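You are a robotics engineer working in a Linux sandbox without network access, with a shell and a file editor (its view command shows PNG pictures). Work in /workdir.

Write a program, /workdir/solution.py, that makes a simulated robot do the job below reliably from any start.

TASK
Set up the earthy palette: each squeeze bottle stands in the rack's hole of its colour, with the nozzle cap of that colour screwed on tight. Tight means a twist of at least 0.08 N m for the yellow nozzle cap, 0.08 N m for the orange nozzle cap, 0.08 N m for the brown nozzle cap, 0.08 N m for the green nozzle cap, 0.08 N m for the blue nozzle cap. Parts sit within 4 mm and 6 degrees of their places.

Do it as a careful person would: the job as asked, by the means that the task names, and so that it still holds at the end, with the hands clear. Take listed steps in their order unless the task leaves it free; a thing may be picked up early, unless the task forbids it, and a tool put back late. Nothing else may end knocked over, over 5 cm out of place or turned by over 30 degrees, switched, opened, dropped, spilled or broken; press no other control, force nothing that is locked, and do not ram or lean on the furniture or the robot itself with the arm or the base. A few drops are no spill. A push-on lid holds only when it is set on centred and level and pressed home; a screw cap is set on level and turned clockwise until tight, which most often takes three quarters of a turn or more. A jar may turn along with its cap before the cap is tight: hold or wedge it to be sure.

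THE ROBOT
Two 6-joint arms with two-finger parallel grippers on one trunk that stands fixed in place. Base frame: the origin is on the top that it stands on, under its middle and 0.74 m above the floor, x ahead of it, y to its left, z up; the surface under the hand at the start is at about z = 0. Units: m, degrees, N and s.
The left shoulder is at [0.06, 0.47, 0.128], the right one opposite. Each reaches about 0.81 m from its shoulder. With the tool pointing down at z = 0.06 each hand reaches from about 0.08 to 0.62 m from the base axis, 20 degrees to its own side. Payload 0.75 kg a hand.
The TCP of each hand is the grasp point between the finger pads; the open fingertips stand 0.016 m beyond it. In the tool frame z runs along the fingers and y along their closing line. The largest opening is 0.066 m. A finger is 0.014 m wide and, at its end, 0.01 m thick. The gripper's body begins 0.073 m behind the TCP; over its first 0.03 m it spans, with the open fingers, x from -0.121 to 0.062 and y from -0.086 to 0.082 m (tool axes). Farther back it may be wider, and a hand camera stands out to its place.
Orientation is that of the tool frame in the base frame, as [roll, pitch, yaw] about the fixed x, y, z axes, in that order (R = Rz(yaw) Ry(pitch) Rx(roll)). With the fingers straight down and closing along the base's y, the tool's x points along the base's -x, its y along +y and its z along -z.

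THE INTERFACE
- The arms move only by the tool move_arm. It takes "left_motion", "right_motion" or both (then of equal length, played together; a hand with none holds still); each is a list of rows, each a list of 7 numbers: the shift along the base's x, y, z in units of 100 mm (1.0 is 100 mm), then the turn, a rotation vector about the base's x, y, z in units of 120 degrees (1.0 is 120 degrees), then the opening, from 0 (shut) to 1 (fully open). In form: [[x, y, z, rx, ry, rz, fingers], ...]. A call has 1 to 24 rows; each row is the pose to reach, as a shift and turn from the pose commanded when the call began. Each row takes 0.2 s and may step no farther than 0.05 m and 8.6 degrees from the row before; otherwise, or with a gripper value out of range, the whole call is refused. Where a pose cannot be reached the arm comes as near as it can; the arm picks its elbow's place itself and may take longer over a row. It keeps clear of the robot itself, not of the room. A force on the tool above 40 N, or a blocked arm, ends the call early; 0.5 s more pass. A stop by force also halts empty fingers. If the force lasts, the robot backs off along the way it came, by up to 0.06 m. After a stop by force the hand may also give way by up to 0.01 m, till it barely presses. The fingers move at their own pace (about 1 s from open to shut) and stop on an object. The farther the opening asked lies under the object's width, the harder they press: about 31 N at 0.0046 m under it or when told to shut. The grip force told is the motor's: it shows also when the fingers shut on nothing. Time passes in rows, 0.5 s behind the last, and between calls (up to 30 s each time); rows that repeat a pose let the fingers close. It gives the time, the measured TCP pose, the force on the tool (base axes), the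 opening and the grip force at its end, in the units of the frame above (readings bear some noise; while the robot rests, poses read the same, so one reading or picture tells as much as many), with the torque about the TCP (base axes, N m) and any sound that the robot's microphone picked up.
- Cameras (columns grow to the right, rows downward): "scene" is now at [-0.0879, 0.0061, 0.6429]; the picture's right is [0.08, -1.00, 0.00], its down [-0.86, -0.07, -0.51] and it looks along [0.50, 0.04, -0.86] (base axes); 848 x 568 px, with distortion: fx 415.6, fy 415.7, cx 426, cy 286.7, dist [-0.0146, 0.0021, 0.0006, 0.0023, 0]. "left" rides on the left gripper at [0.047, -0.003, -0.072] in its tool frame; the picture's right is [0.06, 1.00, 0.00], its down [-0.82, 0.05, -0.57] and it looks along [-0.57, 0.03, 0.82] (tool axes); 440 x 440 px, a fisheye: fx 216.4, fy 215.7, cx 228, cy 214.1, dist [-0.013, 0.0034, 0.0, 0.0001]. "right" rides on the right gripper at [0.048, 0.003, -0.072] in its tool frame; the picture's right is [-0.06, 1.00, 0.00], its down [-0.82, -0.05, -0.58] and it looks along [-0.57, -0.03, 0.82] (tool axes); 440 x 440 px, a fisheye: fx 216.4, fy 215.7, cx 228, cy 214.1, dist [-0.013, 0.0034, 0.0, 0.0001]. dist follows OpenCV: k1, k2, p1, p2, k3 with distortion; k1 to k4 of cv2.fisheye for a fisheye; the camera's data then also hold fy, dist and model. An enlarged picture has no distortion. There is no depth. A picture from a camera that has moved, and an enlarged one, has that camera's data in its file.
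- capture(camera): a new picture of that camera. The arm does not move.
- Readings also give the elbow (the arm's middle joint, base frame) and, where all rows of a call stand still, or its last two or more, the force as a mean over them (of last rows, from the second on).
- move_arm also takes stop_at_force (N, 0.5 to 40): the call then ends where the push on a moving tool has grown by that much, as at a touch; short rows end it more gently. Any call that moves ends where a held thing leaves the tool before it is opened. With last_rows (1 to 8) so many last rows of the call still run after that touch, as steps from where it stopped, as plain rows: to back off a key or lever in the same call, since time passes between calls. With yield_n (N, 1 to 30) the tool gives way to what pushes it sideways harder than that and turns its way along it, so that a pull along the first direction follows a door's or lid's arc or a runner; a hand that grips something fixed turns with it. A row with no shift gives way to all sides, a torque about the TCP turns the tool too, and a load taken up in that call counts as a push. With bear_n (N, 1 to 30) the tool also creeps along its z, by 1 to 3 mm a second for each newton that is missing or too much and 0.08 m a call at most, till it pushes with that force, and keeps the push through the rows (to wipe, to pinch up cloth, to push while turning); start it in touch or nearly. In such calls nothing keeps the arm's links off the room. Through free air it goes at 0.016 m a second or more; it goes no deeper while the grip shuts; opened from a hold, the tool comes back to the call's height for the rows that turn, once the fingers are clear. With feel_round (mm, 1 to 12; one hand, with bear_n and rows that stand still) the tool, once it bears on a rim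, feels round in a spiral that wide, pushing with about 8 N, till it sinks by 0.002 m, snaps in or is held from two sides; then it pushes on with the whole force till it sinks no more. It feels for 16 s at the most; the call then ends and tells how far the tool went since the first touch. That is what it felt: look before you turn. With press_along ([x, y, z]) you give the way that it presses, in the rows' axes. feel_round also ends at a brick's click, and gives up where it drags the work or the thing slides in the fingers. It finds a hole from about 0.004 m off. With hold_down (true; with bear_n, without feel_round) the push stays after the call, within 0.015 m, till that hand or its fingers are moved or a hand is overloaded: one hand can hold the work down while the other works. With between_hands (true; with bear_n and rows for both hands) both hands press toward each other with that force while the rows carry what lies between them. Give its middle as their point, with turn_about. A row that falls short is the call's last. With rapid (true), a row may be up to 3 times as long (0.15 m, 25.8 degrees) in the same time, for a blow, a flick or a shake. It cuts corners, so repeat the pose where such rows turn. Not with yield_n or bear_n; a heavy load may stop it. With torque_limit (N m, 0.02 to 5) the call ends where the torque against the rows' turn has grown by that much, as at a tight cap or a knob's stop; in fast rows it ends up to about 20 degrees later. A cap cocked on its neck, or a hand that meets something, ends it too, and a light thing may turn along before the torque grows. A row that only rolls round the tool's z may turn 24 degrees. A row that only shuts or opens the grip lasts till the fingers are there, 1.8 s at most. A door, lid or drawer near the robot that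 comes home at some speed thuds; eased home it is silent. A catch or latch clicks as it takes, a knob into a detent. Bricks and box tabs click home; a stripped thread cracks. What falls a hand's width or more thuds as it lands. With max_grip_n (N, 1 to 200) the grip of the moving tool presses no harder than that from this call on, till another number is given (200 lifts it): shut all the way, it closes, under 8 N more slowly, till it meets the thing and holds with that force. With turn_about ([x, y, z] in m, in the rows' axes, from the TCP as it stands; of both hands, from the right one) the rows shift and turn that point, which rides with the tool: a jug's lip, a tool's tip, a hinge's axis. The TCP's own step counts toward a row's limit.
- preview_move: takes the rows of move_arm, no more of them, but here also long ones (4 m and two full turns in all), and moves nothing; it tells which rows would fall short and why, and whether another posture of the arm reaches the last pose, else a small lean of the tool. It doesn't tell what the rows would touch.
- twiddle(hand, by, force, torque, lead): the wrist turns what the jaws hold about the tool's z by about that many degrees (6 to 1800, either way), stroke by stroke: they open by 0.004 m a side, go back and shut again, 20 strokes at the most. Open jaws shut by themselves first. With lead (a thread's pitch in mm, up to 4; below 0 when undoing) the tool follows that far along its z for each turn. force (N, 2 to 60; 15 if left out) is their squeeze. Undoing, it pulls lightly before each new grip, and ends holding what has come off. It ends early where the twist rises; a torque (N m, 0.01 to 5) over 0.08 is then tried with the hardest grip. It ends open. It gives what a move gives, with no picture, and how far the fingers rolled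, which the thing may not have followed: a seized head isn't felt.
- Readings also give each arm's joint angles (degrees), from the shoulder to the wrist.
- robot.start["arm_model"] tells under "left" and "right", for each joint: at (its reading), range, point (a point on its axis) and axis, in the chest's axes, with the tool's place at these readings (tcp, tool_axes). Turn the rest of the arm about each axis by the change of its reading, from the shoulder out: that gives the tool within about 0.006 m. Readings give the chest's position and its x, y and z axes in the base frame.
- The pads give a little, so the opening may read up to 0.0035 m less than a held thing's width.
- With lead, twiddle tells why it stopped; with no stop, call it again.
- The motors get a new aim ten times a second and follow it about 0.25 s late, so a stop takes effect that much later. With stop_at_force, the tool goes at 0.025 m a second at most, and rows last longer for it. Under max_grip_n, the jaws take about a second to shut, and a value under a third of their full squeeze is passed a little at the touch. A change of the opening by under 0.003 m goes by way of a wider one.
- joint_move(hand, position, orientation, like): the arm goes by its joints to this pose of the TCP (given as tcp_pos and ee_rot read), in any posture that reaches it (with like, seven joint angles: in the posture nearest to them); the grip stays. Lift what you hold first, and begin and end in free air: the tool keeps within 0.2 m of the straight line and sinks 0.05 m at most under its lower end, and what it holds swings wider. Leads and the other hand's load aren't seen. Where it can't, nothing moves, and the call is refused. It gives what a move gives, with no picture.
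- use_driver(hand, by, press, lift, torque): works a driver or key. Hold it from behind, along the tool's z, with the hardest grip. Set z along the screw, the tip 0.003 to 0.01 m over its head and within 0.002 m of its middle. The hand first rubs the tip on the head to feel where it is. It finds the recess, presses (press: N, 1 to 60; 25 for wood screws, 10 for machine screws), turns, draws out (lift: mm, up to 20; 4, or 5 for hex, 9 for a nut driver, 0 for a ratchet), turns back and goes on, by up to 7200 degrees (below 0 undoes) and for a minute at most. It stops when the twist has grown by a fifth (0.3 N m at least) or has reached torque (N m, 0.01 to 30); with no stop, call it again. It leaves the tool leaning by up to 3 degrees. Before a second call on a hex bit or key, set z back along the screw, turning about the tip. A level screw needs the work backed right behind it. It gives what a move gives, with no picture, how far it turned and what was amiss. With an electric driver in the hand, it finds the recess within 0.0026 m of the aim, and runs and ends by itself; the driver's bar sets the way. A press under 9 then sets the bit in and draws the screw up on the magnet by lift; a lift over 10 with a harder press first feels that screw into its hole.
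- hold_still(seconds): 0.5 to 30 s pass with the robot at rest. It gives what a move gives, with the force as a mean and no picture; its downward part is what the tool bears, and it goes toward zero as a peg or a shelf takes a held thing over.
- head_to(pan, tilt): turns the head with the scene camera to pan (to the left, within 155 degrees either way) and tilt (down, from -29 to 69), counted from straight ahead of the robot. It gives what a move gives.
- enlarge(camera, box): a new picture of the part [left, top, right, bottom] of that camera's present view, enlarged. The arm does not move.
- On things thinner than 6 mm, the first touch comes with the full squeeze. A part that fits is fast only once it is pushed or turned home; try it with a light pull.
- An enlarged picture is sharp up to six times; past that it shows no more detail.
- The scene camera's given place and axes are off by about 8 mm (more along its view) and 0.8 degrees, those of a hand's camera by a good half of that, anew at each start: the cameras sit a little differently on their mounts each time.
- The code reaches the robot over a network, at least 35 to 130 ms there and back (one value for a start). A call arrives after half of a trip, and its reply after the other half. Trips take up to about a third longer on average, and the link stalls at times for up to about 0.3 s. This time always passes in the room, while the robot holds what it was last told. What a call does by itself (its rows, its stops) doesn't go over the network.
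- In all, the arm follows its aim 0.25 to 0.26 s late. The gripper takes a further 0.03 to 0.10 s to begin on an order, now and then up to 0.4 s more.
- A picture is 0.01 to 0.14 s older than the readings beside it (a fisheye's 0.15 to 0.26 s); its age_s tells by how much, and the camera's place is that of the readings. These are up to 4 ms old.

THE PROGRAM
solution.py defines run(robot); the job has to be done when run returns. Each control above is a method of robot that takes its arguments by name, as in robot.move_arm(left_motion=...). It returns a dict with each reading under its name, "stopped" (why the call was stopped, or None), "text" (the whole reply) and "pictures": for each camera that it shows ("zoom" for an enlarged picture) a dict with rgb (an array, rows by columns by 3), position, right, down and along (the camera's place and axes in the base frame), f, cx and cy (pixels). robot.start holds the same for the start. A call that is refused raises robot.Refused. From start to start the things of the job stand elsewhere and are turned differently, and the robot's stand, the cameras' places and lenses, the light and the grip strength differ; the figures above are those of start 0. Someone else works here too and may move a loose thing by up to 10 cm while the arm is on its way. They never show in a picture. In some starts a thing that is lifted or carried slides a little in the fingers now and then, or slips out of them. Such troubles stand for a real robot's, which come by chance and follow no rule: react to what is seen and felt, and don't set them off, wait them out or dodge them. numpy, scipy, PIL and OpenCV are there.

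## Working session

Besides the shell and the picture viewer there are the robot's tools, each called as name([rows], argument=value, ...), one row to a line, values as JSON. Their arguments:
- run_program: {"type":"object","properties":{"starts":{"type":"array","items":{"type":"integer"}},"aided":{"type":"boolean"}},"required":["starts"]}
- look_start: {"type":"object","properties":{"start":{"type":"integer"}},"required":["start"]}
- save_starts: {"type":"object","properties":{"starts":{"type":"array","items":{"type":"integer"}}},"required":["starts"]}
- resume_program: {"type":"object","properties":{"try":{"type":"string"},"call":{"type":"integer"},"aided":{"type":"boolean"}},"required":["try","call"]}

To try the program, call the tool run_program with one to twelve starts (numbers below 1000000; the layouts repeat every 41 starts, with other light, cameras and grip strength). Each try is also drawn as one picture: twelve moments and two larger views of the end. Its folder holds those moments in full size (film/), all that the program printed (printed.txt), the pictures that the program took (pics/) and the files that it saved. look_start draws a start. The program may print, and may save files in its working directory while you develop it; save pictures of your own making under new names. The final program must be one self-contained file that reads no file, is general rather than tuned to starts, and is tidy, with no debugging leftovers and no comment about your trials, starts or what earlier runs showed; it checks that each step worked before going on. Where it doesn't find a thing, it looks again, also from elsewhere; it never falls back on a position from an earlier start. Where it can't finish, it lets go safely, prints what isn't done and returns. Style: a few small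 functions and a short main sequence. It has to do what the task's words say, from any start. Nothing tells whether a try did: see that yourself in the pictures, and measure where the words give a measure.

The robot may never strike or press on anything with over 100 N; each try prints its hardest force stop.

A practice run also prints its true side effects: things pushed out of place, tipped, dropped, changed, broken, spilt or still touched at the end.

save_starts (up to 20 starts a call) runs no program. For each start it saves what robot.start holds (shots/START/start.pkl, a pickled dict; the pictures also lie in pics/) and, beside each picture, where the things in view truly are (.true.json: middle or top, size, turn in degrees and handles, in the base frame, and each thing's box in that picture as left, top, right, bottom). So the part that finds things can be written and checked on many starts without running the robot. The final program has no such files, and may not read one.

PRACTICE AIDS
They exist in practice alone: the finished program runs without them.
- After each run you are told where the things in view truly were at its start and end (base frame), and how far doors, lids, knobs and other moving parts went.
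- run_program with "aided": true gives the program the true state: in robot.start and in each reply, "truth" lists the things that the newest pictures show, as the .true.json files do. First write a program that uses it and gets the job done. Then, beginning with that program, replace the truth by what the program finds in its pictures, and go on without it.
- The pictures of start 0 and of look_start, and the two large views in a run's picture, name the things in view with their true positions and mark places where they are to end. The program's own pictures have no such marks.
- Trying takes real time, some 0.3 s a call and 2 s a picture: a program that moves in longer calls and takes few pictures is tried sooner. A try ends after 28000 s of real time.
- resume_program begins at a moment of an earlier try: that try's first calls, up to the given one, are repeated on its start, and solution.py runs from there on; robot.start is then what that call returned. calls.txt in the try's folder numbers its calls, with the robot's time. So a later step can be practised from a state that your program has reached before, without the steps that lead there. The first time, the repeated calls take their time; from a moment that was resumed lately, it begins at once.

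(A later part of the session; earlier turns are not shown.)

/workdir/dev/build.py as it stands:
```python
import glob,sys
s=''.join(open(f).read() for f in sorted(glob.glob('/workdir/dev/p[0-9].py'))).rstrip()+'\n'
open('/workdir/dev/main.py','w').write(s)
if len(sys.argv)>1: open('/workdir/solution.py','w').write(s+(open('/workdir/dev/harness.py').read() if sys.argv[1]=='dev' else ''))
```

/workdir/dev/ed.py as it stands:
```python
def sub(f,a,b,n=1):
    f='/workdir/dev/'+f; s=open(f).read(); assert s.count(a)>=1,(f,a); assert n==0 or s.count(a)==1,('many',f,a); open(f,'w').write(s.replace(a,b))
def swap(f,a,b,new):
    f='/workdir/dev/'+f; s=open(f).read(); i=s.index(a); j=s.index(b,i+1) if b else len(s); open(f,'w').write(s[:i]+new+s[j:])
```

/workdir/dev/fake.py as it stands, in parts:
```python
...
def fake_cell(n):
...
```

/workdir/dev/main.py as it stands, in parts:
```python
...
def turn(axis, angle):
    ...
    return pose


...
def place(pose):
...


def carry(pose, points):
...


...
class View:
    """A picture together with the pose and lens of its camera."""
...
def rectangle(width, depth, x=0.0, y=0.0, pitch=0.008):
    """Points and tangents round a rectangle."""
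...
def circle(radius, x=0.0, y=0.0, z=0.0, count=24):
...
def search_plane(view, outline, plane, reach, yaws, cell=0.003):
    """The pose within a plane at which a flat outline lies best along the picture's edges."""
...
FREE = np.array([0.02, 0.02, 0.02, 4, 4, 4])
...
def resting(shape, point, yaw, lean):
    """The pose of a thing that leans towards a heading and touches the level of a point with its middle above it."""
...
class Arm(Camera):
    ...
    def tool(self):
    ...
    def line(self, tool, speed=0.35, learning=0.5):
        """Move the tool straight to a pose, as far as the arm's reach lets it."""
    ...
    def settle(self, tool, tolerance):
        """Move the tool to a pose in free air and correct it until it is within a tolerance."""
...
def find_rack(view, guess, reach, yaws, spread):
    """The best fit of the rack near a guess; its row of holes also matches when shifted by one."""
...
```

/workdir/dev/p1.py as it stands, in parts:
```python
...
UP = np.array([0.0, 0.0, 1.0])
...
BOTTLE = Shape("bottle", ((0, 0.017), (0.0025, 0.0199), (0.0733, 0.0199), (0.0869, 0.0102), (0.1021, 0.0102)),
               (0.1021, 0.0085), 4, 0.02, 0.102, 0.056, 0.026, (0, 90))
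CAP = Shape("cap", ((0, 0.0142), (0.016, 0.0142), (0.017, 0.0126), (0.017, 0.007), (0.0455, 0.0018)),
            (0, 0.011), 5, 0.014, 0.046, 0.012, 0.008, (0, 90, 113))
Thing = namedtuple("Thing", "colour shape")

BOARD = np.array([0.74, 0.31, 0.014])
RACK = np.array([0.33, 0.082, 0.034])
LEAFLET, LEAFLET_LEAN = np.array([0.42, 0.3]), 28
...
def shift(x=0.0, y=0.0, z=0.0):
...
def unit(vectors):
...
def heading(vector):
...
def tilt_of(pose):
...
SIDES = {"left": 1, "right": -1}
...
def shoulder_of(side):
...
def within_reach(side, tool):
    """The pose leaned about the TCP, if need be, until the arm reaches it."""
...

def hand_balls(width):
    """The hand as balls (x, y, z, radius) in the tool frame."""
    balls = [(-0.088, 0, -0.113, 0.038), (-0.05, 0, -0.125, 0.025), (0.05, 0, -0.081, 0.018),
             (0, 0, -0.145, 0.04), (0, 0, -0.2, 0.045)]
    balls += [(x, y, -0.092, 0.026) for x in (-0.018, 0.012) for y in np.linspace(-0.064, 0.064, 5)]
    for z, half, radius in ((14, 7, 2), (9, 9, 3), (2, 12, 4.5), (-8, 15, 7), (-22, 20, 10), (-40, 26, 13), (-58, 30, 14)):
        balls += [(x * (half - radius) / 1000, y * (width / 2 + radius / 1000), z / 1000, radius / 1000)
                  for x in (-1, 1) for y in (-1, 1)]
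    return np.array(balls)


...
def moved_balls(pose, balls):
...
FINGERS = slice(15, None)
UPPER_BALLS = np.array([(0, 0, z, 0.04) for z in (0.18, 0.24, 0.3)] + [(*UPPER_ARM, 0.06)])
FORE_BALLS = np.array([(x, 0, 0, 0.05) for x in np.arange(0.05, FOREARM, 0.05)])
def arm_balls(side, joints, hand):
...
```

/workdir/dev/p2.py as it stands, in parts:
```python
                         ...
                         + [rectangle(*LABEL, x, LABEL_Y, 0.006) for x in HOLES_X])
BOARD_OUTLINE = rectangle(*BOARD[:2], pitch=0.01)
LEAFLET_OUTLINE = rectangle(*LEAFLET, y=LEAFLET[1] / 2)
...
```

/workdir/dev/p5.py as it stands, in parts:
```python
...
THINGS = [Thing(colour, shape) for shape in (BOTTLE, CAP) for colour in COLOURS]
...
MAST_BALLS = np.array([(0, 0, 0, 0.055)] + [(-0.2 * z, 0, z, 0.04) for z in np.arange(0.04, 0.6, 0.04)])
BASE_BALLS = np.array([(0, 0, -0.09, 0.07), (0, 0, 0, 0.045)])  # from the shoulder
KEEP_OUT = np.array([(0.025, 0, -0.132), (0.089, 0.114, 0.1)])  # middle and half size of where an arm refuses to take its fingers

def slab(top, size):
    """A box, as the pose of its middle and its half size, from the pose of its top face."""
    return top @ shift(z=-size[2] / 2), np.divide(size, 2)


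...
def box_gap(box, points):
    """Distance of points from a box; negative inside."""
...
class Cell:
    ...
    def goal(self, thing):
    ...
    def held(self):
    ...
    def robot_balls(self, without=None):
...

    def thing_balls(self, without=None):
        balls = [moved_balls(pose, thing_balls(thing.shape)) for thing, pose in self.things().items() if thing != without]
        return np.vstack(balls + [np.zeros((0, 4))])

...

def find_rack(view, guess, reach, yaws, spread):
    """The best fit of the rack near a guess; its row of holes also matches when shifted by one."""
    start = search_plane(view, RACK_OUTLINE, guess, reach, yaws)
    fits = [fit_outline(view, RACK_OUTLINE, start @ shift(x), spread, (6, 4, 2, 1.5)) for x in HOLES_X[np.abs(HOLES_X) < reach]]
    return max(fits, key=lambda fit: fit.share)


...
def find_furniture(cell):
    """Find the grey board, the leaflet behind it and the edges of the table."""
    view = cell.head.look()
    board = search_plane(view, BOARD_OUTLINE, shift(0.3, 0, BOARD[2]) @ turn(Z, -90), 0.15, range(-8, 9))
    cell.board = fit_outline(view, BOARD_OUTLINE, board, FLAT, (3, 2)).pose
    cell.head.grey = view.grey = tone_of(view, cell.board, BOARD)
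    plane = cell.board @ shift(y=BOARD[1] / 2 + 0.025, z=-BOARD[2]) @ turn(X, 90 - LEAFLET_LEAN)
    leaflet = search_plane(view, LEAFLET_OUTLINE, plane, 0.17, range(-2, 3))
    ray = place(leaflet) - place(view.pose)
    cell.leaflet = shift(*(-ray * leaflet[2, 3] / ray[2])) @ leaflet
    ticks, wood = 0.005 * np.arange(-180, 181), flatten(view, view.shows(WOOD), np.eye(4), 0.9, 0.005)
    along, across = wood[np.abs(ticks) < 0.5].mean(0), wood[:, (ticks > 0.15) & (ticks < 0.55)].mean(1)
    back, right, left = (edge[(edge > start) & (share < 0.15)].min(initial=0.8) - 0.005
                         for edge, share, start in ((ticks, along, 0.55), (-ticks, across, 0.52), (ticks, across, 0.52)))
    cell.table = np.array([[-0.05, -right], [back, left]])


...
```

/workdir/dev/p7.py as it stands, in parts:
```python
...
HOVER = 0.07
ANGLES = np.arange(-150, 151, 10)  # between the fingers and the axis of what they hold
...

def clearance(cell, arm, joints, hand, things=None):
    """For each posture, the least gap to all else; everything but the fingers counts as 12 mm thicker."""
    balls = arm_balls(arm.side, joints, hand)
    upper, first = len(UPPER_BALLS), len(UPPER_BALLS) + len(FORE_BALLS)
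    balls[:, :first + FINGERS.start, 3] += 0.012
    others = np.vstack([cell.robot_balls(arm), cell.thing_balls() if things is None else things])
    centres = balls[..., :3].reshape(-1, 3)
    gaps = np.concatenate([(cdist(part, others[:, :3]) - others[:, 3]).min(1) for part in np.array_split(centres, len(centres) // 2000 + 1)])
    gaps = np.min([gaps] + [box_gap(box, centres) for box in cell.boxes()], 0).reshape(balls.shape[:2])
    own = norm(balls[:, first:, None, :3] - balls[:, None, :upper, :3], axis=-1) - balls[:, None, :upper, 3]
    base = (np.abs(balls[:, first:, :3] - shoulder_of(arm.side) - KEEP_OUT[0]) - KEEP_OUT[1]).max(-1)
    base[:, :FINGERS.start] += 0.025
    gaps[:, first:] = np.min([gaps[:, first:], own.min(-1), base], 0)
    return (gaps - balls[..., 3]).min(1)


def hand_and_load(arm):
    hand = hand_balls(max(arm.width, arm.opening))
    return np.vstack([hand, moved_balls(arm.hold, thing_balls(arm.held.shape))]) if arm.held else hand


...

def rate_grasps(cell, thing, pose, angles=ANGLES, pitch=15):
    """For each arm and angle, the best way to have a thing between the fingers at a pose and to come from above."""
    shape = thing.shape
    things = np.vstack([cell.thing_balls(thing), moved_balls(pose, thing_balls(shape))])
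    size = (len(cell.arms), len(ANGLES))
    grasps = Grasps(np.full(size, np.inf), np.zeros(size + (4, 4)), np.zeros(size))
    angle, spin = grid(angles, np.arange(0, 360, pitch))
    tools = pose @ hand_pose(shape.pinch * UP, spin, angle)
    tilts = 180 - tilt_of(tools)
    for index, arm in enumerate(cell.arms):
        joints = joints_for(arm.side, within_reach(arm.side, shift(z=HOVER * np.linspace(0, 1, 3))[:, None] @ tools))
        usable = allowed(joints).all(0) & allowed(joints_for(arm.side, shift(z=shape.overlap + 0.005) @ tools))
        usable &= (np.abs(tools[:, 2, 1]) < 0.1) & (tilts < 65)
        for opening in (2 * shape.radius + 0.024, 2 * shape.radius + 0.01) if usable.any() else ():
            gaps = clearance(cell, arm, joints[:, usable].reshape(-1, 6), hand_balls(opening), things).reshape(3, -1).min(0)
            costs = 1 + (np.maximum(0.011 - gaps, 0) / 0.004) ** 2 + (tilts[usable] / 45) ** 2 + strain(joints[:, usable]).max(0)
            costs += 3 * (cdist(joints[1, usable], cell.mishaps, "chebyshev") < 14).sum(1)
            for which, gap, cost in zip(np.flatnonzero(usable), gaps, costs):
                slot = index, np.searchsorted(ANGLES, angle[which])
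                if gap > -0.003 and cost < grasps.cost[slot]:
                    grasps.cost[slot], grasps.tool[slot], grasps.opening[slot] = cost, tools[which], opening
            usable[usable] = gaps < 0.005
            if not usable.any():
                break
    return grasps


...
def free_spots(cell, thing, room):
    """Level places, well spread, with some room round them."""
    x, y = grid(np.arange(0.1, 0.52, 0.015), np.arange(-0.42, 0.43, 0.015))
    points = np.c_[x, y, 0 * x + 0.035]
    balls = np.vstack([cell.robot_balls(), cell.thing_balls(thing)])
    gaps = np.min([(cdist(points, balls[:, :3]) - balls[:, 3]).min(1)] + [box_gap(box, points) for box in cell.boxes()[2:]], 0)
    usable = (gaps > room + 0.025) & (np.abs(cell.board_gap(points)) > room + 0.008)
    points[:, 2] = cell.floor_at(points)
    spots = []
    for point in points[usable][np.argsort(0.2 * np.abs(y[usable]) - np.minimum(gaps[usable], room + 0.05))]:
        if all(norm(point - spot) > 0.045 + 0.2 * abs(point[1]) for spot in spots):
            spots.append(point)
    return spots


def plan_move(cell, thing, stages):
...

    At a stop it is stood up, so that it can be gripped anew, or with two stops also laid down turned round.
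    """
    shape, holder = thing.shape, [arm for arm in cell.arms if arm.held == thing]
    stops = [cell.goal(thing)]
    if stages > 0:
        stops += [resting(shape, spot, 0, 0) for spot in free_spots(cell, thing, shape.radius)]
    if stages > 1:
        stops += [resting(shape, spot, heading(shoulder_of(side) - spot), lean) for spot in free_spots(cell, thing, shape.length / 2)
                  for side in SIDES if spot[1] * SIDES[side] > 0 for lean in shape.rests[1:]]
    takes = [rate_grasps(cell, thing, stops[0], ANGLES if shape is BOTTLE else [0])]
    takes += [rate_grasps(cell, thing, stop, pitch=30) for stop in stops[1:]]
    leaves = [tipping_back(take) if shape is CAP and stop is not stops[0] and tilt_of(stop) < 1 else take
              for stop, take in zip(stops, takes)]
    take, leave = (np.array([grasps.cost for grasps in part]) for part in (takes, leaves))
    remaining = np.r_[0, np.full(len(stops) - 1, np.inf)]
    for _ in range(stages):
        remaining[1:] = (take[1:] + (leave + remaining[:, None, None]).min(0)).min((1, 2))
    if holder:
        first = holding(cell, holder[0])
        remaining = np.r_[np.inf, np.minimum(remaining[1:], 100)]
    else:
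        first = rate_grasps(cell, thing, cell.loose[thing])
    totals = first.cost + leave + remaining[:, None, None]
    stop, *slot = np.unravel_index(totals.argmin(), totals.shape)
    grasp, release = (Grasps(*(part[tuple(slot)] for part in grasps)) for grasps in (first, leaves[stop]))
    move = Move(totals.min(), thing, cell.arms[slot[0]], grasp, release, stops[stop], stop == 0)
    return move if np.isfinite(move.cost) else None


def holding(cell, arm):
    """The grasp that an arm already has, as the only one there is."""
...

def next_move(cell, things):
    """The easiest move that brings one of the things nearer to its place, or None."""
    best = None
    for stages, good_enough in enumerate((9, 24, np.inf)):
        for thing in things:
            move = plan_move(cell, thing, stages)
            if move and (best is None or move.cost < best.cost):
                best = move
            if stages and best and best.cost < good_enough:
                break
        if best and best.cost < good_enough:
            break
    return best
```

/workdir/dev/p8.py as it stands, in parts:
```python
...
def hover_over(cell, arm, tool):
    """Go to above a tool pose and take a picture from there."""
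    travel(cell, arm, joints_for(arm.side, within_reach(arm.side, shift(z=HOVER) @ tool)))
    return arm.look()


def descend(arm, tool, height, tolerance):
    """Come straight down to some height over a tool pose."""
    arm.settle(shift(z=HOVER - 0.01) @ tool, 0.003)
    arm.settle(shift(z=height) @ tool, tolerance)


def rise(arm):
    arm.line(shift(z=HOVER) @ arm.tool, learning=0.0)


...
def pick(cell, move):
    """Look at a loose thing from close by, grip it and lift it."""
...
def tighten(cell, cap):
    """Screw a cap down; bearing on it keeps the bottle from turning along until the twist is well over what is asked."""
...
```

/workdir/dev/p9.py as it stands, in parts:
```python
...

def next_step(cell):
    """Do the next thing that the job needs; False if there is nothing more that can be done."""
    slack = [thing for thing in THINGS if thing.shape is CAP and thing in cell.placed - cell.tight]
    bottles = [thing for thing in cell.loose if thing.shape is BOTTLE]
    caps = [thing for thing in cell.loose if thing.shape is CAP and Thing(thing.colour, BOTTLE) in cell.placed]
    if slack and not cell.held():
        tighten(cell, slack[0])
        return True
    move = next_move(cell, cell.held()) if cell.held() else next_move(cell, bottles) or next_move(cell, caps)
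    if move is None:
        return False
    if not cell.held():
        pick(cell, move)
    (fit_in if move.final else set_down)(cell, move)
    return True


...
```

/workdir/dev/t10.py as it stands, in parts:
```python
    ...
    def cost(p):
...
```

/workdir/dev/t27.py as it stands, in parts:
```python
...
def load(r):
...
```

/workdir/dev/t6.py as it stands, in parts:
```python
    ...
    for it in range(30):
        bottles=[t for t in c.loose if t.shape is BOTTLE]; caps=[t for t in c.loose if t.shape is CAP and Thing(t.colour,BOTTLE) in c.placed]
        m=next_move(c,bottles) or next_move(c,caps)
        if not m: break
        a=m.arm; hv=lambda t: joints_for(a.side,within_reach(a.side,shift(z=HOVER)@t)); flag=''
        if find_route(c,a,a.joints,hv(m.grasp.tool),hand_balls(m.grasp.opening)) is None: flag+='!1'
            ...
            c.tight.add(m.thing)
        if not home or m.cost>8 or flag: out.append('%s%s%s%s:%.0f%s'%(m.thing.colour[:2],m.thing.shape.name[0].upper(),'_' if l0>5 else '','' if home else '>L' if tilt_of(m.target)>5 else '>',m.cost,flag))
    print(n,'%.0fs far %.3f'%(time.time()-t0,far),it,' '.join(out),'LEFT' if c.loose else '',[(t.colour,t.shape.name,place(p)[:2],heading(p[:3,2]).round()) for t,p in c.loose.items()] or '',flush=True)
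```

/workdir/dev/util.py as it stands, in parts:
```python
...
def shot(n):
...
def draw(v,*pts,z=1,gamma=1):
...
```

```bash
cd /workdir/dev
cat > e1.py <<'E'
from ed import *
sub('p1.py','''def hand_balls(width):''','''def above(tool, height):
    """The tool drawn back upwards, square to its closing line."""
    way = unit(UP - tool[..., 2:3, 1] * tool[..., :3, 1]) * np.expand_dims(height, -1)
    return shift(*np.moveaxis(way, -1, 0)) @ tool


def hand_balls(width):''')
swap('p5.py','BASE_BALLS =','\n\n\ndef slab','''BASE_BALLS = np.array([(0, 0, 0, 0.045)] + [(*point[:3], radius) for ring, z, radius in ((0.066, -0.07, 0.042), (0.085, -0.128, 0.018))
                                           for point in circle(ring, z=z, count=12)])  # from the shoulder''')
swap('p5.py','    def thing_balls(self','\n\ndef find_rack','''    def thing_balls(self, without=None, ahead=False):
        """All things but one; ahead adds the bottles where they are going to stand."""
        things = [*self.things().items(), *((thing, self.goal(thing)) for thing in THINGS if ahead and thing.shape is BOTTLE)]
        return np.vstack([moved_balls(pose, thing_balls(thing.shape)) for thing, pose in things if thing != without] + [np.zeros((0, 4))])

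    def boxes(self):
        """Rack, leaflet and walls; as long as no thing has been found, also all the space where one may be."""
        (_, right), (back, _) = self.table
        boxes = [slab(self.rack, RACK), slab(self.leaflet @ shift(y=LEAFLET[1] / 2, z=0.005), (*(LEAFLET + 0.02), 0.06)),
                 slab(shift(back + 0.5, 0, 2), (1, 4, 4)), slab(shift(0, right - 0.5, 2), (4, 1, 4))]
        return boxes if self.things() else boxes + [slab(shift(0.4, 0, 0.13), (0.8, 1.2, 0.13))]
''')
swap('p7.py','def clearance(','\n\ndef hand_and_load','''def clearance(cell, arm, joints, hand, things=None):
    """For each posture, the least gap to all else.

    Everything but the fingers counts as 12 mm thicker. Table and board are known so well that gaps to them count fourfold.
    """
    balls = arm_balls(arm.side, joints, hand)
    upper, first = len(UPPER_BALLS), len(UPPER_BALLS) + len(FORE_BALLS)
    centres, radii = balls[..., :3], balls[..., 3] + 0.012 * (np.arange(balls.shape[1]) < first + FINGERS.start)
    others = np.vstack([cell.robot_balls(arm), cell.thing_balls() if things is None else things])
    gaps = np.array([(cdist(row, others[:, :3]) - others[:, 3]).min(1) for row in centres])
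    gaps = np.min([gaps] + [box_gap(box, centres) for box in cell.boxes()], 0)
    own = norm(centres[:, first:, None] - centres[:, None, :upper], axis=-1) - radii[:, None, :upper]
    gaps[:, first:] = np.minimum(gaps[:, first:], own.min(-1))
    floor = np.minimum(centres[..., 2], box_gap(slab(cell.board, BOARD), centres))
    return np.minimum(gaps - radii, 4 * (floor - radii)).min(1)
''')
swap('p7.py','def rate_grasps(','    size = ','''def rate_grasps(cell, thing, pose, angles=ANGLES, pitch=12, ahead=False):
    """For each arm and angle, the best way to have a thing between the fingers at a pose and to come from above."""
    shape = thing.shape
    things = np.vstack([cell.thing_balls(thing, ahead), moved_balls(pose, thing_balls(shape))])
''')
sub('p7.py','''    tilts = 180 - tilt_of(tools)
''','''    tilts, slopes = 180 - tilt_of(tools), np.abs(tools[:, 2, 1])
''')
sub('p7.py','shift(z=HOVER * np.linspace(0, 1, 3))[:, None] @ tools','above(tools, HOVER * np.linspace(0, 1, 3)[:, None])')
sub('p7.py','shift(z=shape.overlap + 0.005) @ tools','above(tools, shape.overlap + 0.005)')
sub('p7.py','(np.abs(tools[:, 2, 1]) < 0.1) & (tilts < 65)','(slopes < 0.45) & (tilts < 65)')
sub('p7.py','''            costs += 3 *''','''            costs += 3 * slopes[usable] + 3 *''')
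sub('p7.py','cell.boxes()[2:]','cell.boxes()')
sub('p7.py','''        stops += [resting(shape, spot, heading(shoulder_of(side) - spot), lean) for spot in free_spots(cell, thing, shape.length / 2)
                  for side in SIDES if spot[1] * SIDES[side] > 0 for lean in shape.rests[1:]]
''','''        stops += [resting(shape, spot, yaw, lean) for spot in free_spots(cell, thing, shape.length / 2)[:10]
                  for yaw in range(0, 360, 45) for lean in shape.rests[1:]]
''')
sub('p7.py','rate_grasps(cell, thing, stop, pitch=30)','rate_grasps(cell, thing, stop, pitch=30, ahead=shape is CAP)')
sub('p7.py','''    if holder:
        first = holding(cell, holder[0])
        remaining = np.r_[np.inf, np.minimum(remaining[1:], 100)]
    else:
        first = rate_grasps(cell, thing, cell.loose[thing])
''','''    if holder or shape is CAP and Thing(thing.colour, BOTTLE) not in cell.placed:
        remaining = np.r_[np.inf, np.minimum(remaining[1:], 100)]
    first = holding(cell, holder[0]) if holder else rate_grasps(cell, thing, cell.loose[thing])
''')
sub('p7.py','''def next_move(''','''def hemmed_in(cell, cap):
    """Whether a loose cap would be hard to get at, and harder than now, with all bottles in the rack."""
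    later = rate_grasps(cell, cap, cell.loose[cap], ahead=True).cost.min()
    return later > 8 and later > rate_grasps(cell, cap, cell.loose[cap]).cost.min() + 3


def next_move(''')
sub('p8.py','within_reach(arm.side, shift(z=HOVER) @ tool)','within_reach(arm.side, above(tool, HOVER))')
sub('p8.py','''    arm.settle(shift(z=HOVER - 0.01) @ tool, 0.003)
    arm.settle(shift(z=height) @ tool, tolerance)''','''    arm.settle(above(tool, HOVER - 0.01), 0.003)
    arm.settle(above(tool, height), tolerance)''')
sub('p8.py','shift(z=HOVER) @ arm.tool','above(arm.tool, HOVER)')
swap('p9.py','def next_step(','\n\ndef run','''def choose_move(cell):
    """Bottles go before caps, but for caps that the bottles would hem in."""
    if cell.held():
        return next_move(cell, cell.held())
    bottles, caps = ([thing for thing in cell.loose if thing.shape is shape] for shape in (BOTTLE, CAP))
    return (next_move(cell, [cap for cap in caps if bottles and hemmed_in(cell, cap)]) or next_move(cell, bottles)
            or next_move(cell, [cap for cap in caps if Thing(cap.colour, BOTTLE) in cell.placed]))


def next_step(cell):
    """Do the next thing that the job needs; False if there is nothing more that can be done."""
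    slack = [thing for thing in THINGS if thing.shape is CAP and thing in cell.placed - cell.tight]
    if slack and not cell.held():
        tighten(cell, slack[0])
        return True
    move = choose_move(cell)
    if move is None:
        return False
    if not cell.held():
        pick(cell, move)
    (fit_in if move.final else set_down)(cell, move)
    return True
''')
sub('t6.py','''        bottles=[t for t in c.loose if t.shape is BOTTLE]; caps=[t for t in c.loose if t.shape is CAP and Thing(t.colour,BOTTLE) in c.placed]
        m=next_move(c,bottles) or next_move(c,caps)
''','''        m=choose_move(c)
''')
sub('t6.py','shift(z=HOVER)@t','above(t,HOVER)')
sub('t6.py',"        if not home or m.cost>8 or flag:","        flag+='r'*int(abs(m.grasp.tool[2,1])/.2+.1)+'R'*int(abs(m.release.tool[2,1])/.2+.1)\n        if not home or m.cost>8 or flag:")
E
python e1.py; python build.py; export OMP_NUM_THREADS=1; python t22.py 17:grB 23:yeB 22:brC 8:brC 6:grB 19:blB | cut -c1-330; (python t6.py 6 19 8 & python t6.py 17 23 22; wait)
```

```text
17:grB [0.18 0.4  0.02] table [-0.05 -0.63  0.67  0.62] board [ 0.31 -0.    0.01] leaflet [0.49 0.01 0.  ]
 first -120:13 -110:9 -100:7 -90:5 -80:6 -70:9 -60:11 -50:10 40:9 50:10 60:11 70:9 80:7 90:5 100:6 110:9 120:13 | 
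 goal -60:6 -50:6 -40:6 -30:6 -20:6 -10:5 10:6 20:9 30:7 40:6 50:6 | -60:6 -50:6 -40:6 -30:6 -20:5 -10:1 0:1 10:1 20:5 30:6 40:6 50:6
 spots 27 [[0.38, 0.26], [0.22, 0.26], [0.3, -0.27], [0.4, -0.22], [0.52, 0.39]]
23:yeB [0.21 0.44 0.02] table [-0.05 -0.58  0.72  0.68] board [0.34 0.05 0.01] leaflet [0.54 0.04 0.  ]
 first -130:13 -120:11 -110:9 -100:7 -90:4 -80:4 -70:4 -60:4 -50:4 40:5 50:5 60:5 70:5 80:4 90:5 100:6 110:9 120:11 | 
 goal  | -60:3 -50:3 -40:2 -30:2 -20:1 -10:1 0:1 10:1 20:1 30:2 40:2 50:2
 spots 24 [[0.12, -0.1], [0.1, 0.14], [0.1, -0.19], [0.43, 0.2], [0.13, 0.23], [0.25, 0.24], [0.36, 0.26], [0.43, 0.35], [0.3, 0.36], [0.52, -0.37], [0.38, -0.39], [0.25, -0.39]]
22:brC [ 0.17 -0.36  0.02] table [-0.05 -0.68  0.73  0.57] board [ 0.36 -0.05  0.01] leaflet [ 0.54 -0.05  0.  ]
 first  | -150:3 -140:2 -130:4 -120:4 -110:12 110:9 120:3 130:3 140:2
 goal -60:3 -50:3 -40:3 -30:2 -20:4 20:6 30:3 40:3 50:3 60:3 | -60:3 -50:2 -40:2 -30:2 -20:1 -10:1 0:3 10:2 20:2 30:2 40:2 50:2 60:3
 spots 34 [[0.13, 0.0], [0.24, 0.0], [0.48, 0.0], [0.16, -0.04], [0.16, 0.05], [0.24, -0.06], [0.24, 0.06], [0.48, 0.06], [0.48, -0.06], [0.1, -0.07], [0.1, 0.08], [0.16, -0.12], [0.16, 0.12], [0.24, -0.13], [0.24, 0.14], [0.48, 0.14], [0.48, -0.13], [0.1, -0.18], [0.1, 0.18], [0.3, 0.2], [0.4, 0.2], [0.24, -0.22], [0.48, -0.22]
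8:brC [ 0.17 -0.28  0.02] table [-0.05 -0.57  0.72  0.68] board [0.35 0.05 0.01] leaflet [0.54 0.05 0.  ]
 first  | -150:2 -140:2 -130:4 -120:4 -110:13 70:8 110:13 120:3 130:4 140:1
 goal -60:4 -50:3 -40:2 -30:2 -20:1 -10:1 0:2 10:2 20:2 30:2 40:2 50:3 60:3 | -60:3 -50:2 -40:2 -30:2 -20:1 -10:2 0:5 10:3 20:2 30:2 40:2 50:2 60:3
 spots 33 [[0.44, 0.0], [0.13, 0.02], [0.42, -0.04], [0.16, 0.08], [0.48, 0.05], [0.48, -0.04], [0.36, -0.09], [0.44, -0.1], [0.1, 0.11], [0.1, -0.04], [0.24, 0.12], [0.1, -0.13], [0.31, -0.15], [0.16, 0.17], [0.4, -0.18], [0.3, 0.18], [0.16, -0.19], [0.46, 0.2], [0.25, -0.22], [0.48, -0.24], [0.1, 0.24], [0.37, 0.24], [0.24, 0.
6:grB [0.5  0.3  0.02] table [-0.05 -0.62  0.68  0.62] board [ 0.31 -0.    0.01] leaflet [0.49 0.   0.  ]
 first -130:10 -120:3 -110:4 -100:6 110:4 120:4 | 
 goal -60:6 -50:7 -40:10 40:10 50:7 | -60:6 -50:6 -40:6 -30:6 -20:4 -10:1 0:1 10:1 20:4 30:6 40:6 50:6
 spots 28 [[0.22, 0.09], [0.22, 0.03], [0.22, 0.18], [0.38, 0.2], [0.3, 0.24], [0.4, 0.3], [0.52, 0.39], [0.52, -0.4]]
19:blB [0.5  0.32 0.02] table [-0.05 -0.57  0.68  0.68] board [0.31 0.05 0.01] leaflet [0.49 0.04 0.  ]
 first -120:11 -110:9 -100:6 120:12 | 
 goal -60:3 -50:3 -40:2 -30:2 -20:1 -10:1 0:1 10:1 20:1 30:1 40:2 50:2 | -60:7 -50:10 50:10
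 spots 29 [[0.22, 0.0], [0.22, -0.06], [0.25, 0.05], [0.26, -0.12], [0.38, -0.12], [0.4, 0.06], [0.22, -0.19], [0.22, 0.32], [0.38, 0.33], [0.49, -0.37], [0.25, -0.42]]
6 81s far 0.548 14 grC>:5 grB_>L:11r yeC_>L:11 yeC_>:8  
17 107s far 0.530 17 grB_>:13r yeC>:5 orC>:7 brC_>L:15 brC_>:12 grC_>L:10 grC_>:8  
23 57s far 0.511 14 orB:9 yeB_>:9r orC>:5 grC>:5 blC>:5  
19 84s far 0.416 16 blB_>L:12rr yeC>:5 orC>:4 brC>:4 blC_>L:12 blC_>:7  
22 88s far 0.547 16 grC>:6 blB_>L:7 yeC>:5 orC>:9 brC_>L:15r brC_>:9  
8 140s far 0.504 16 grC>:5 blC>:5 yeC_>L:10 yeC_>:7 brC_>L:14r brC_>:9  
```

```bash
cd /workdir/dev; cat > t29.py <<'E'
from fake import *
F=pickle.load(open('furn.pkl','rb'))
for n in range(30):
    st,T=shot(n); b=T['bottle work board']; lf=T.get('palette leaflet'); t=F[n]['table']; B=np.array(b['centre'])
    print(n,b['centre'],b['yaw'],'leaf',lf and ((np.array(lf['centre'])-B)[:2]*1000,lf['yaw']),'right %.0f left %.0f back %.0f'%tuple(1000*np.array([t[0,1]-B[1],t[1,1]-B[1],t[1,0]-B[0]])),'board err',(place(F[n]['board'])-B)[:2]*1000, 'leaf', (place(F[n]['leaflet'])-B)[:2]*1000)
E
OMP_NUM_THREADS=1 python t29.py
```

```text
0 [0.298, 0.047, 0.007] -89.0 leaf (array([275., -18.]), -89.0) right -627 left 633 back 382 board err [-0.04 -0.3 ] leaf [188.02 -17.87]
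1 [0.309, -0.002, 0.007] -90.0 leaf (array([269., -23.]), -91.0) right -628 left 627 back 371 board err [ 0.04 -0.34] leaf [180.04 -24.37]
2 [0.342, 0.039, 0.007] -89.0 leaf (array([283.,   0.]), -90.0) right -619 left 636 back 388 board err [ 0.87 -1.11] leaf [192.83  -2.5 ]
3 [0.352, -0.014, 0.007] -91.0 leaf (array([275., -38.]), -90.0) right -781 left 589 back 373 board err [ 0.39 -0.57] leaf [183.81 -38.96]
4 [0.287, -0.014, 0.007] -89.0 leaf (array([286., -18.]), -90.0) right -616 left 579 back 393 board err [-0.17 -0.72] leaf [194.78 -15.03]
5 [0.251, 0.006, 0.007] -91.0 leaf (array([274.,  41.]), -89.0) right -586 left 669 back 379 board err [0.29 0.07] leaf [184.54  39.29]
6 [0.309, -0.002, 0.007] -90.0 leaf (array([268.,   0.]), -90.0) right -623 left 627 back 371 board err [ 0.15 -0.76] leaf [180.15   2.28]
7 [0.259, -0.052, 0.007] -90.0 leaf (array([275., -13.]), -91.0) right -628 left 627 back 371 board err [-0.48 -0.94] leaf [183.07 -13.44]
8 [0.359, 0.048, 0.007] -90.0 leaf (array([268.,   0.]), -90.0) right -623 left 627 back 366 board err [-5.31 -0.31] leaf [178.66  -0.14]
9 [0.298, -0.008, 0.007] -89.0 leaf (array([289.,  51.]), -90.0) right -617 left 638 back 387 board err [ 0.21 -0.1 ] leaf [194.83  54.67]
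10 [0.259, -0.002, 0.007] -90.0 leaf (array([268.,   0.]), -90.0) right -628 left 627 back 371 board err [-0.02  0.01] leaf [179.98  -0.04]
11 [0.359, -0.052, 0.007] -90.0 leaf (array([274.,  22.]), -91.0) right -628 left 627 back 371 board err [-0.11 -0.63] leaf [183.84  23.35]
12 [0.338, -0.009, 0.007] -89.0 leaf (array([ 296., -143.]), -91.0) right -786 left 584 back 392 board err [ 0.06 -1.41] leaf [ 202.16 -142.55]
13 [0.309, -0.002, 0.007] -90.0 leaf (array([268.,   0.]), -90.0) right -628 left 627 back 371 board err [-0.01 -0.57] leaf [179.99   2.43]
14 [0.359, 0.048, 0.007] -90.0 leaf (array([268.,   0.]), -90.0) right -843 left 627 back 371 board err [ 0.14 -0.57] leaf [180.51 -77.7 ]
15 [0.301, -0.021, 0.007] -91.0 leaf (array([276.,  19.]), -90.0) right -774 left 646 back 379 board err [-0.02 -0.88] leaf [187.91  19.83]
16 [0.305, 0.031, 0.007] -89.0 leaf (array([275., -52.]), -90.0) right -661 left 594 back 375 board err [ 0.09 -1.31] leaf [184.01 -54.71]
17 [0.309, -0.002, 0.007] -90.0 leaf (array([273.,   8.]), -90.0) right -628 left 627 back 361 board err [-0.06 -0.34] leaf [183.73   8.64]
18 [0.3, -0.025, 0.007] -92.0 leaf (array([286., -93.]), -90.0) right -770 left 650 back 385 board err [ 0.27 -0.62] leaf [ 26.97 -61.42]
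19 [0.309, 0.048, 0.007] -90.0 leaf (array([270., -12.]), -91.0) right -623 left 632 back 371 board err [-0.41  0.1 ] leaf [179.57 -12.27]Traceback (most recent call last):
  File "/workdir/dev/t29.py", line 4, in <module>
    st,T=shot(n); b=T['bottle work board']; lf=T.get('palette leaflet'); t=F[n]['table']; B=np.array(b['centre'])
                    ~^^^^^^^^^^^^^^^^^^^^^
KeyError: 'bottle work board'
```

```bash
cd /workdir/dev; grep -h "leaflet" ../runs/03[012]*/log.txt | sed 's/.*board/board/'; grep -l furn.pkl *.py; cat t21.py 2>/dev/null | head -20; cat > t30.py <<'E'
from fake import *
F=pickle.load(open('furn.pkl','rb')); ims=[]
for n in range(30):
    st,T=shot(n); v=View(st['pictures']['scene']); W=1.255
    O=rectangle(W,0.6,y=-0.3,pitch=.01); O=O[O[:,1]>-0.599]
    t0=time.time(); p=search_plane(v,O,shift(0.68,0,0)@turn(Z,-90),0.11,range(-2,3),0.005)
    t=F[n]['table']; print(n,'back %.0f right %.0f yaw %.0f'%(p[0,3]*1000,(p[1,3]-W/2)*1000,heading(p[:3,0])),'| old back %.0f right %.0f from left %.0f'%(t[1,0]*1000,t[0,1]*1000,(t[1,1]-W)*1000),'%.1fs'%(time.time()-t0))
    if n in (3,4,14,15): ims.append(draw(v,carry(p,O[:,:3])))
cv2.imwrite('/workdir/pics/a.png',np.vstack([np.hstack(ims[:2]),np.hstack(ims[2:])]))
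E
OMP_NUM_THREADS=1 python t30.py
```

```text
board [2.6 5.2 7. ] leaflet [ -84.3    6.3 -133. ] table [ -50. -570.  690.  685.]
board [ 0.1 -5.3  7. ] leaflet [ -89.4   -6.6 -133. ] table [ -50. -685.  735.  575.]
board [2.  5.5 7. ] leaflet [ -86.9    6.4 -133. ] table [ -50. -795.  685.  585.]
board [5.2 1.2 7. ] leaflet [ -85.3    2.5 -133. ] table [ -50. -580.  640.  680.]
board [ 4.  -1.3  7. ] leaflet [ -83.8   -2.  -133. ] table [ -50. -680.  635.  575.]
board [-4.1 -2.4  7. ] leaflet [ -89.3   -3.8 -133. ] table [ -50. -630.  675.  635.]
board [  5.2 -18.2   7. ] leaflet [ -89.7  -15.8 -133. ] table [ -50. -715.  625.  545.]
board [1.5 1.4 7. ] leaflet [ -86.6    1.9 -133. ] table [ -50. -575.  635.  680.]
board [-2.2 -2.8  7. ] leaflet [-121.5   -1.8 -133. ] table [ -50. -580.  730.  795.]
board [-3.2 -0.9  7. ] leaflet [ -92.2   -2.1 -133. ] table [ -50. -630.  675.  635.]
board [ 1.8 -4.7  7. ] leaflet [ -83.7   -6.3 -133. ] table [ -50. -685.  740.  580.]
board [-1.6 -3.7  7. ] leaflet [ -89.7   -1.9 -133. ] table [ -50. -630.  680.  630.]
board [-1.  -0.2  7. ] leaflet [ -85.5   -1.  -133. ] table [ -50. -675.  630.  580.]
board [-2.  -0.7  7. ] leaflet [ -96.4   -0.  -133. ] table [ -50. -635.  680.  635.]
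fake.py
t23.py
t29.py
from fake import *
import sys
# true poses of lying things from the start pictures
out={}
for n in range(30):
    c,T,st=fake_cell(n); v=View(st['pictures']['scene']); v.grey=tone_of(v,c.board,BOARD); f=find_rack(v,c.rack,.04,range(-4,5,2),FREE); v.pose=c.rack@inv(f.pose)@v.pose
    for k,t in T.items():
        if ('squeeze' in k or 'nozzle' in k) and t['tilt']:
            th=thing_of(k); v.__dict__.pop('paints',None); P=locate(c,v,th,np.array(t['centre']),.025)
            print(n,k,t['centre'],t['tilt'],t['yaw'],None if P is None else (round(heading(P[:3,2])),round(tilt_of(P)),round(norm(middle_of(th.shape,P)-t['centre'])*1000)),flush=True)
0 back 710 right -552 yaw -91 | old back 680 right -580 from left -575 0.1s
1 back 680 right -607 yaw -90 | old back 680 right -630 from left -630 0.1s
2 back 750 right -562 yaw -90 | old back 730 right -580 from left -580 0.1s
3 back 750 right -668 yaw -91 | old back 725 right -795 from left -680 0.1s
4 back 710 right -648 yaw -90 | old back 680 right -630 from left -690 0.1s
5 back 665 right -548 yaw -88 | old back 630 right -580 from left -580 0.1s
6 back 660 right -628 yaw -91 | old back 680 right -625 from left -630 0.1s
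7 back 660 right -692 yaw -91 | old back 630 right -680 from left -680 0.1s
8 back 720 right -572 yaw -89 | old back 725 right -575 from left -580 0.1s
9 back 660 right -612 yaw -90 | old back 685 right -625 from left -625 0.1s
10 back 645 right -592 yaw -89 | old back 630 right -630 from left -630 0.1s
11 back 745 right -707 yaw -90 | old back 730 right -680 from left -680 0.1s
12 back 735 right -698 yaw -89 | old back 730 right -795 from left -680 0.1s
13 back 725 right -642 yaw -90 | old back 680 right -630 from left -630 0.1s
14 back 725 right -567 yaw -90 | old back 730 right -795 from left -580 0.1s
15 back 690 right -622 yaw -90 | old back 680 right -795 from left -630 0.1s
16 back 660 right -622 yaw -91 | old back 680 right -630 from left -630 0.1s
17 back 710 right -612 yaw -88 | old back 670 right -630 from left -630 0.1s
18 back 675 right -652 yaw -90 | old back 685 right -795 from left -630 0.1s
19 back 680 right -548 yaw -89 | old back 680 right -575 from left -575 0.1s
20 back 630 right -678 yaw -89 | old back 630 right -680 from left -680 0.1s
21 back 670 right -628 yaw -91 | old back 675 right -630 from left -630 0.1s
22 back 745 right -662 yaw -89 | old back 730 right -680 from left -680 0.1s
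23 back 765 right -587 yaw -92 | old back 725 right -795 from left -580 0.1s
24 back 750 right -602 yaw -90 | old back 725 right -575 from left -580 0.1s
25 back 650 right -577 yaw -90 | old back 630 right -580 from left -580 0.1s
26 back 735 right -577 yaw -90 | old back 725 right -580 from left -580 0.1s
27 back 695 right -668 yaw -90 | old back 680 right -680 from left -675 0.1s
28 back 660 right -622 yaw -90 | old back 680 right -630 from left -630 0.1s
29 back 770 right -562 yaw -89 | old back 725 right -575 from left -575 0.1s
```

View /workdir/pics/a.png

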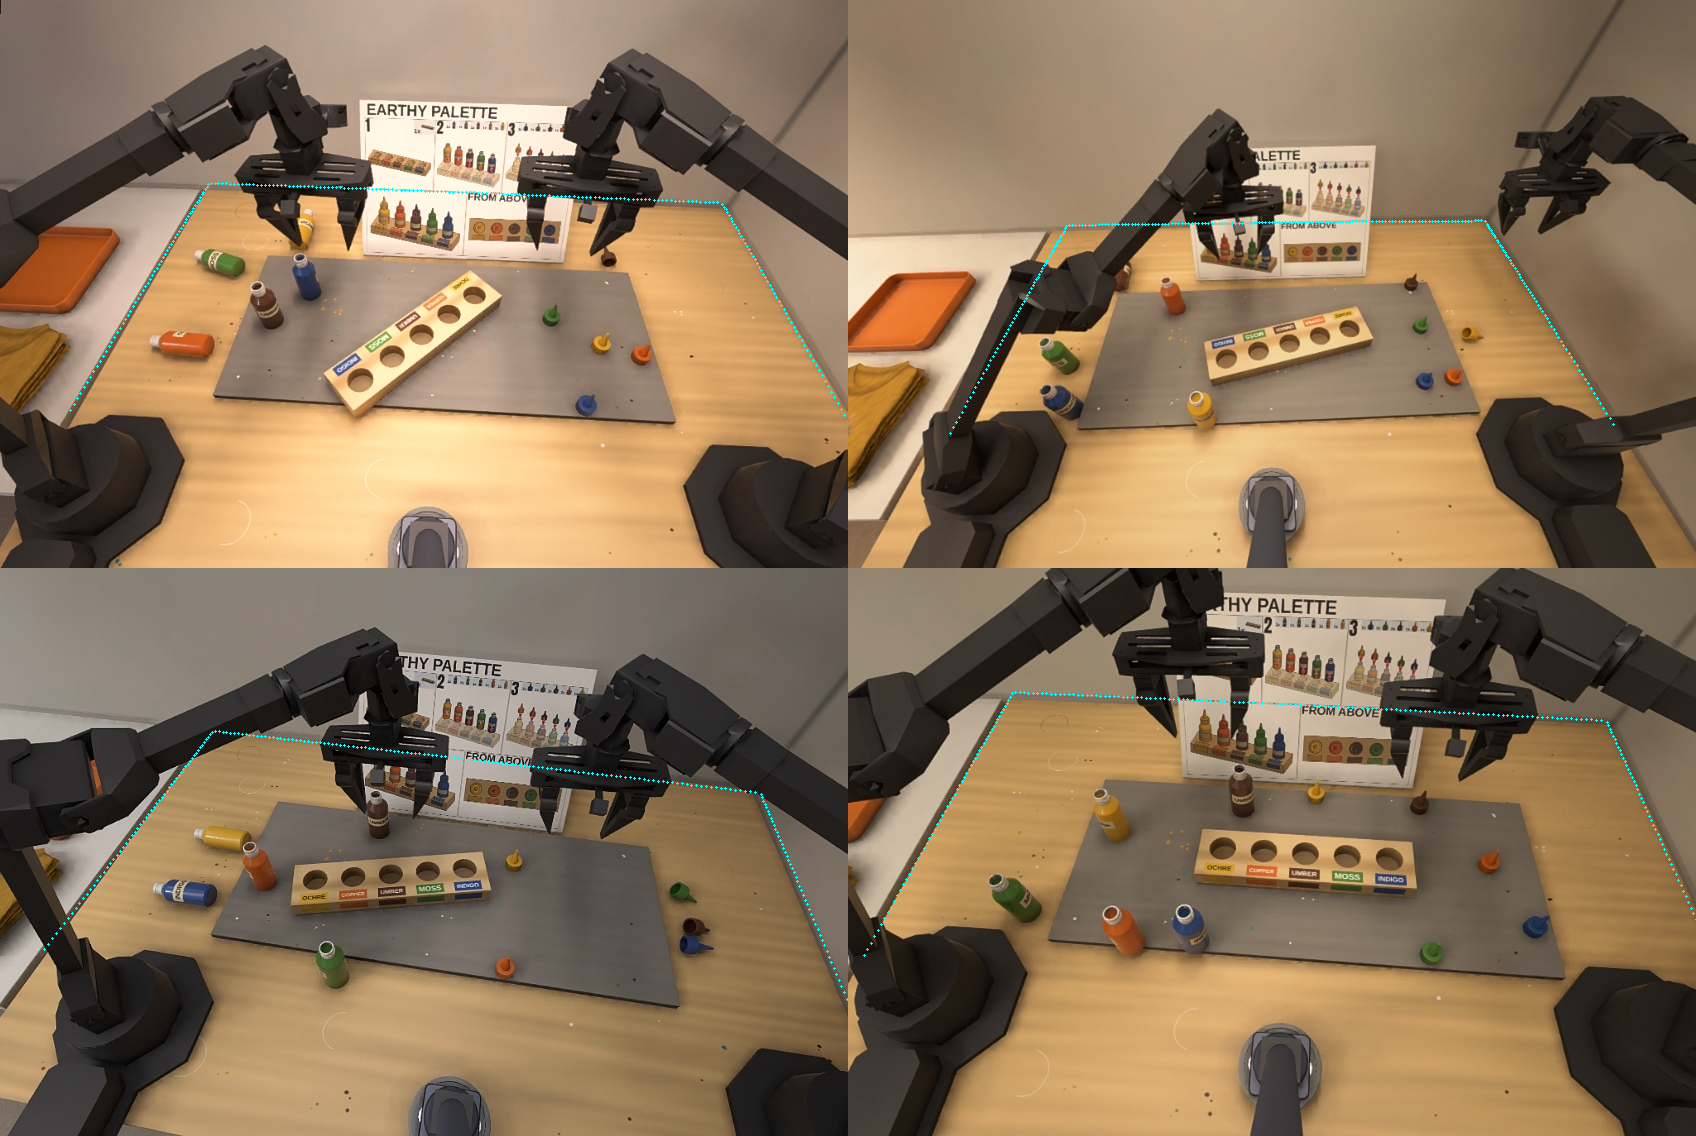

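```bash
cd /workdir/dev; cat t23.py | head -12; cat > t30.py <<'E'
from fake import *
F=pickle.load(open('furn.pkl','rb')); ims=[]
for n in range(30):
    c,T,st=fake_cell(n); v=View(st['pictures']['scene']); W=1.25
    f=find_rack(v,c.rack,.04,range(-4,5,2),FREE); v.pose=c.rack@inv(f.pose)@v.pose
    O=rectangle(W,0.6,y=-0.3,pitch=.01); O=O[O[:,1]>-0.599]
    p=search_plane(v,O,shift(0.68,0,0)@turn(Z,-90),0.11,range(-1,2),0.005)
    t=F[n]['table']; print(n,'%.0f %.0f'%(p[0,3]*1000-t[1,0]*1000,(p[1,3]-W/2)*1000-round((t[1,1]-W+.03)/.05)*50+30),end=' | ')
E
OMP_NUM_THREADS=1 python t30.py
```

```text
from fake import *
out={}
for n in range(30):
    c,T,st=fake_cell(n); v=View(st['pictures']['scene']); f=find_rack(v,c.rack,.04,range(-4,5,2),FREE); v.pose=c.rack@inv(f.pose)@v.pose
    class Hd:
        def look(): return v
    b0,l0=c.board,c.leaflet; c.head=Hd; find_furniture(c); out[n]=dict(board=c.board,leaflet=c.leaflet,table=c.table)
    print(n,'board',(place(c.board)*1000)[:2].round(),(place(c.board)-place(b0))[:2]*1000//1 if 'bottle work board' in T else '-','leaflet',(place(c.leaflet)*1000)[:2].round(),(place(c.leaflet)-place(l0))[:2]*1000//1 if 'palette leaflet' in T else '-',(c.table[[0,1,1],[1,0,1]]-place(c.board)[[1,0,1]])*1000//1)
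pickle.dump(out,open('furn.pkl','wb'))
0 30 10 | 1 0 5 | 2 25 5 | 3 30 5 | 4 15 45 | 5 15 0 | 6 25 0 | 7 20 0 | 8 5 -5 | 9 0 5 | 10 5 0 | 11 5 0 | 12 5 0 | 13 50 0 | 14 -5 5 | 15 20 -5 | 16 20 0 | 17 10 0 | 18 10 0 | 19 0 5 | 20 5 0 | 21 15 0 | 22 5 0 | 23 15 5 | 24 10 0 | 25 20 5 | 26 15 -5 | 27 0 0 | 28 0 5 | 29 15 10 | 
```

```bash
cd /workdir/dev; cat > e2.py <<'E'
from ed import *
sub('p1.py','BOARD = np.array([0.74, 0.31, 0.014])','TABLE = np.array([1.25, 0.7])  # it has walls behind it and on its right\nBOARD = np.array([0.74, 0.31, 0.014])')
sub('p2.py','BOARD_OUTLINE =','TABLE_OUTLINE = np.array([row for row in rectangle(*TABLE, y=-TABLE[1] / 2) if row[1] > -0.6])\nBOARD_OUTLINE =')
swap('p5.py','    ticks, wood =','\n\n\n# ----','''    back, middle, _ = place(search_plane(view, TABLE_OUTLINE, shift(0.68) @ turn(Z, -90), 0.11, range(-1, 2), 0.005))
    cell.table = np.array([[back - TABLE[1], middle - TABLE[0] / 2], [back - 0.025, middle + TABLE[0] / 2]])''')
E
python e2.py; python build.py dev
```

```text
(no output)
```

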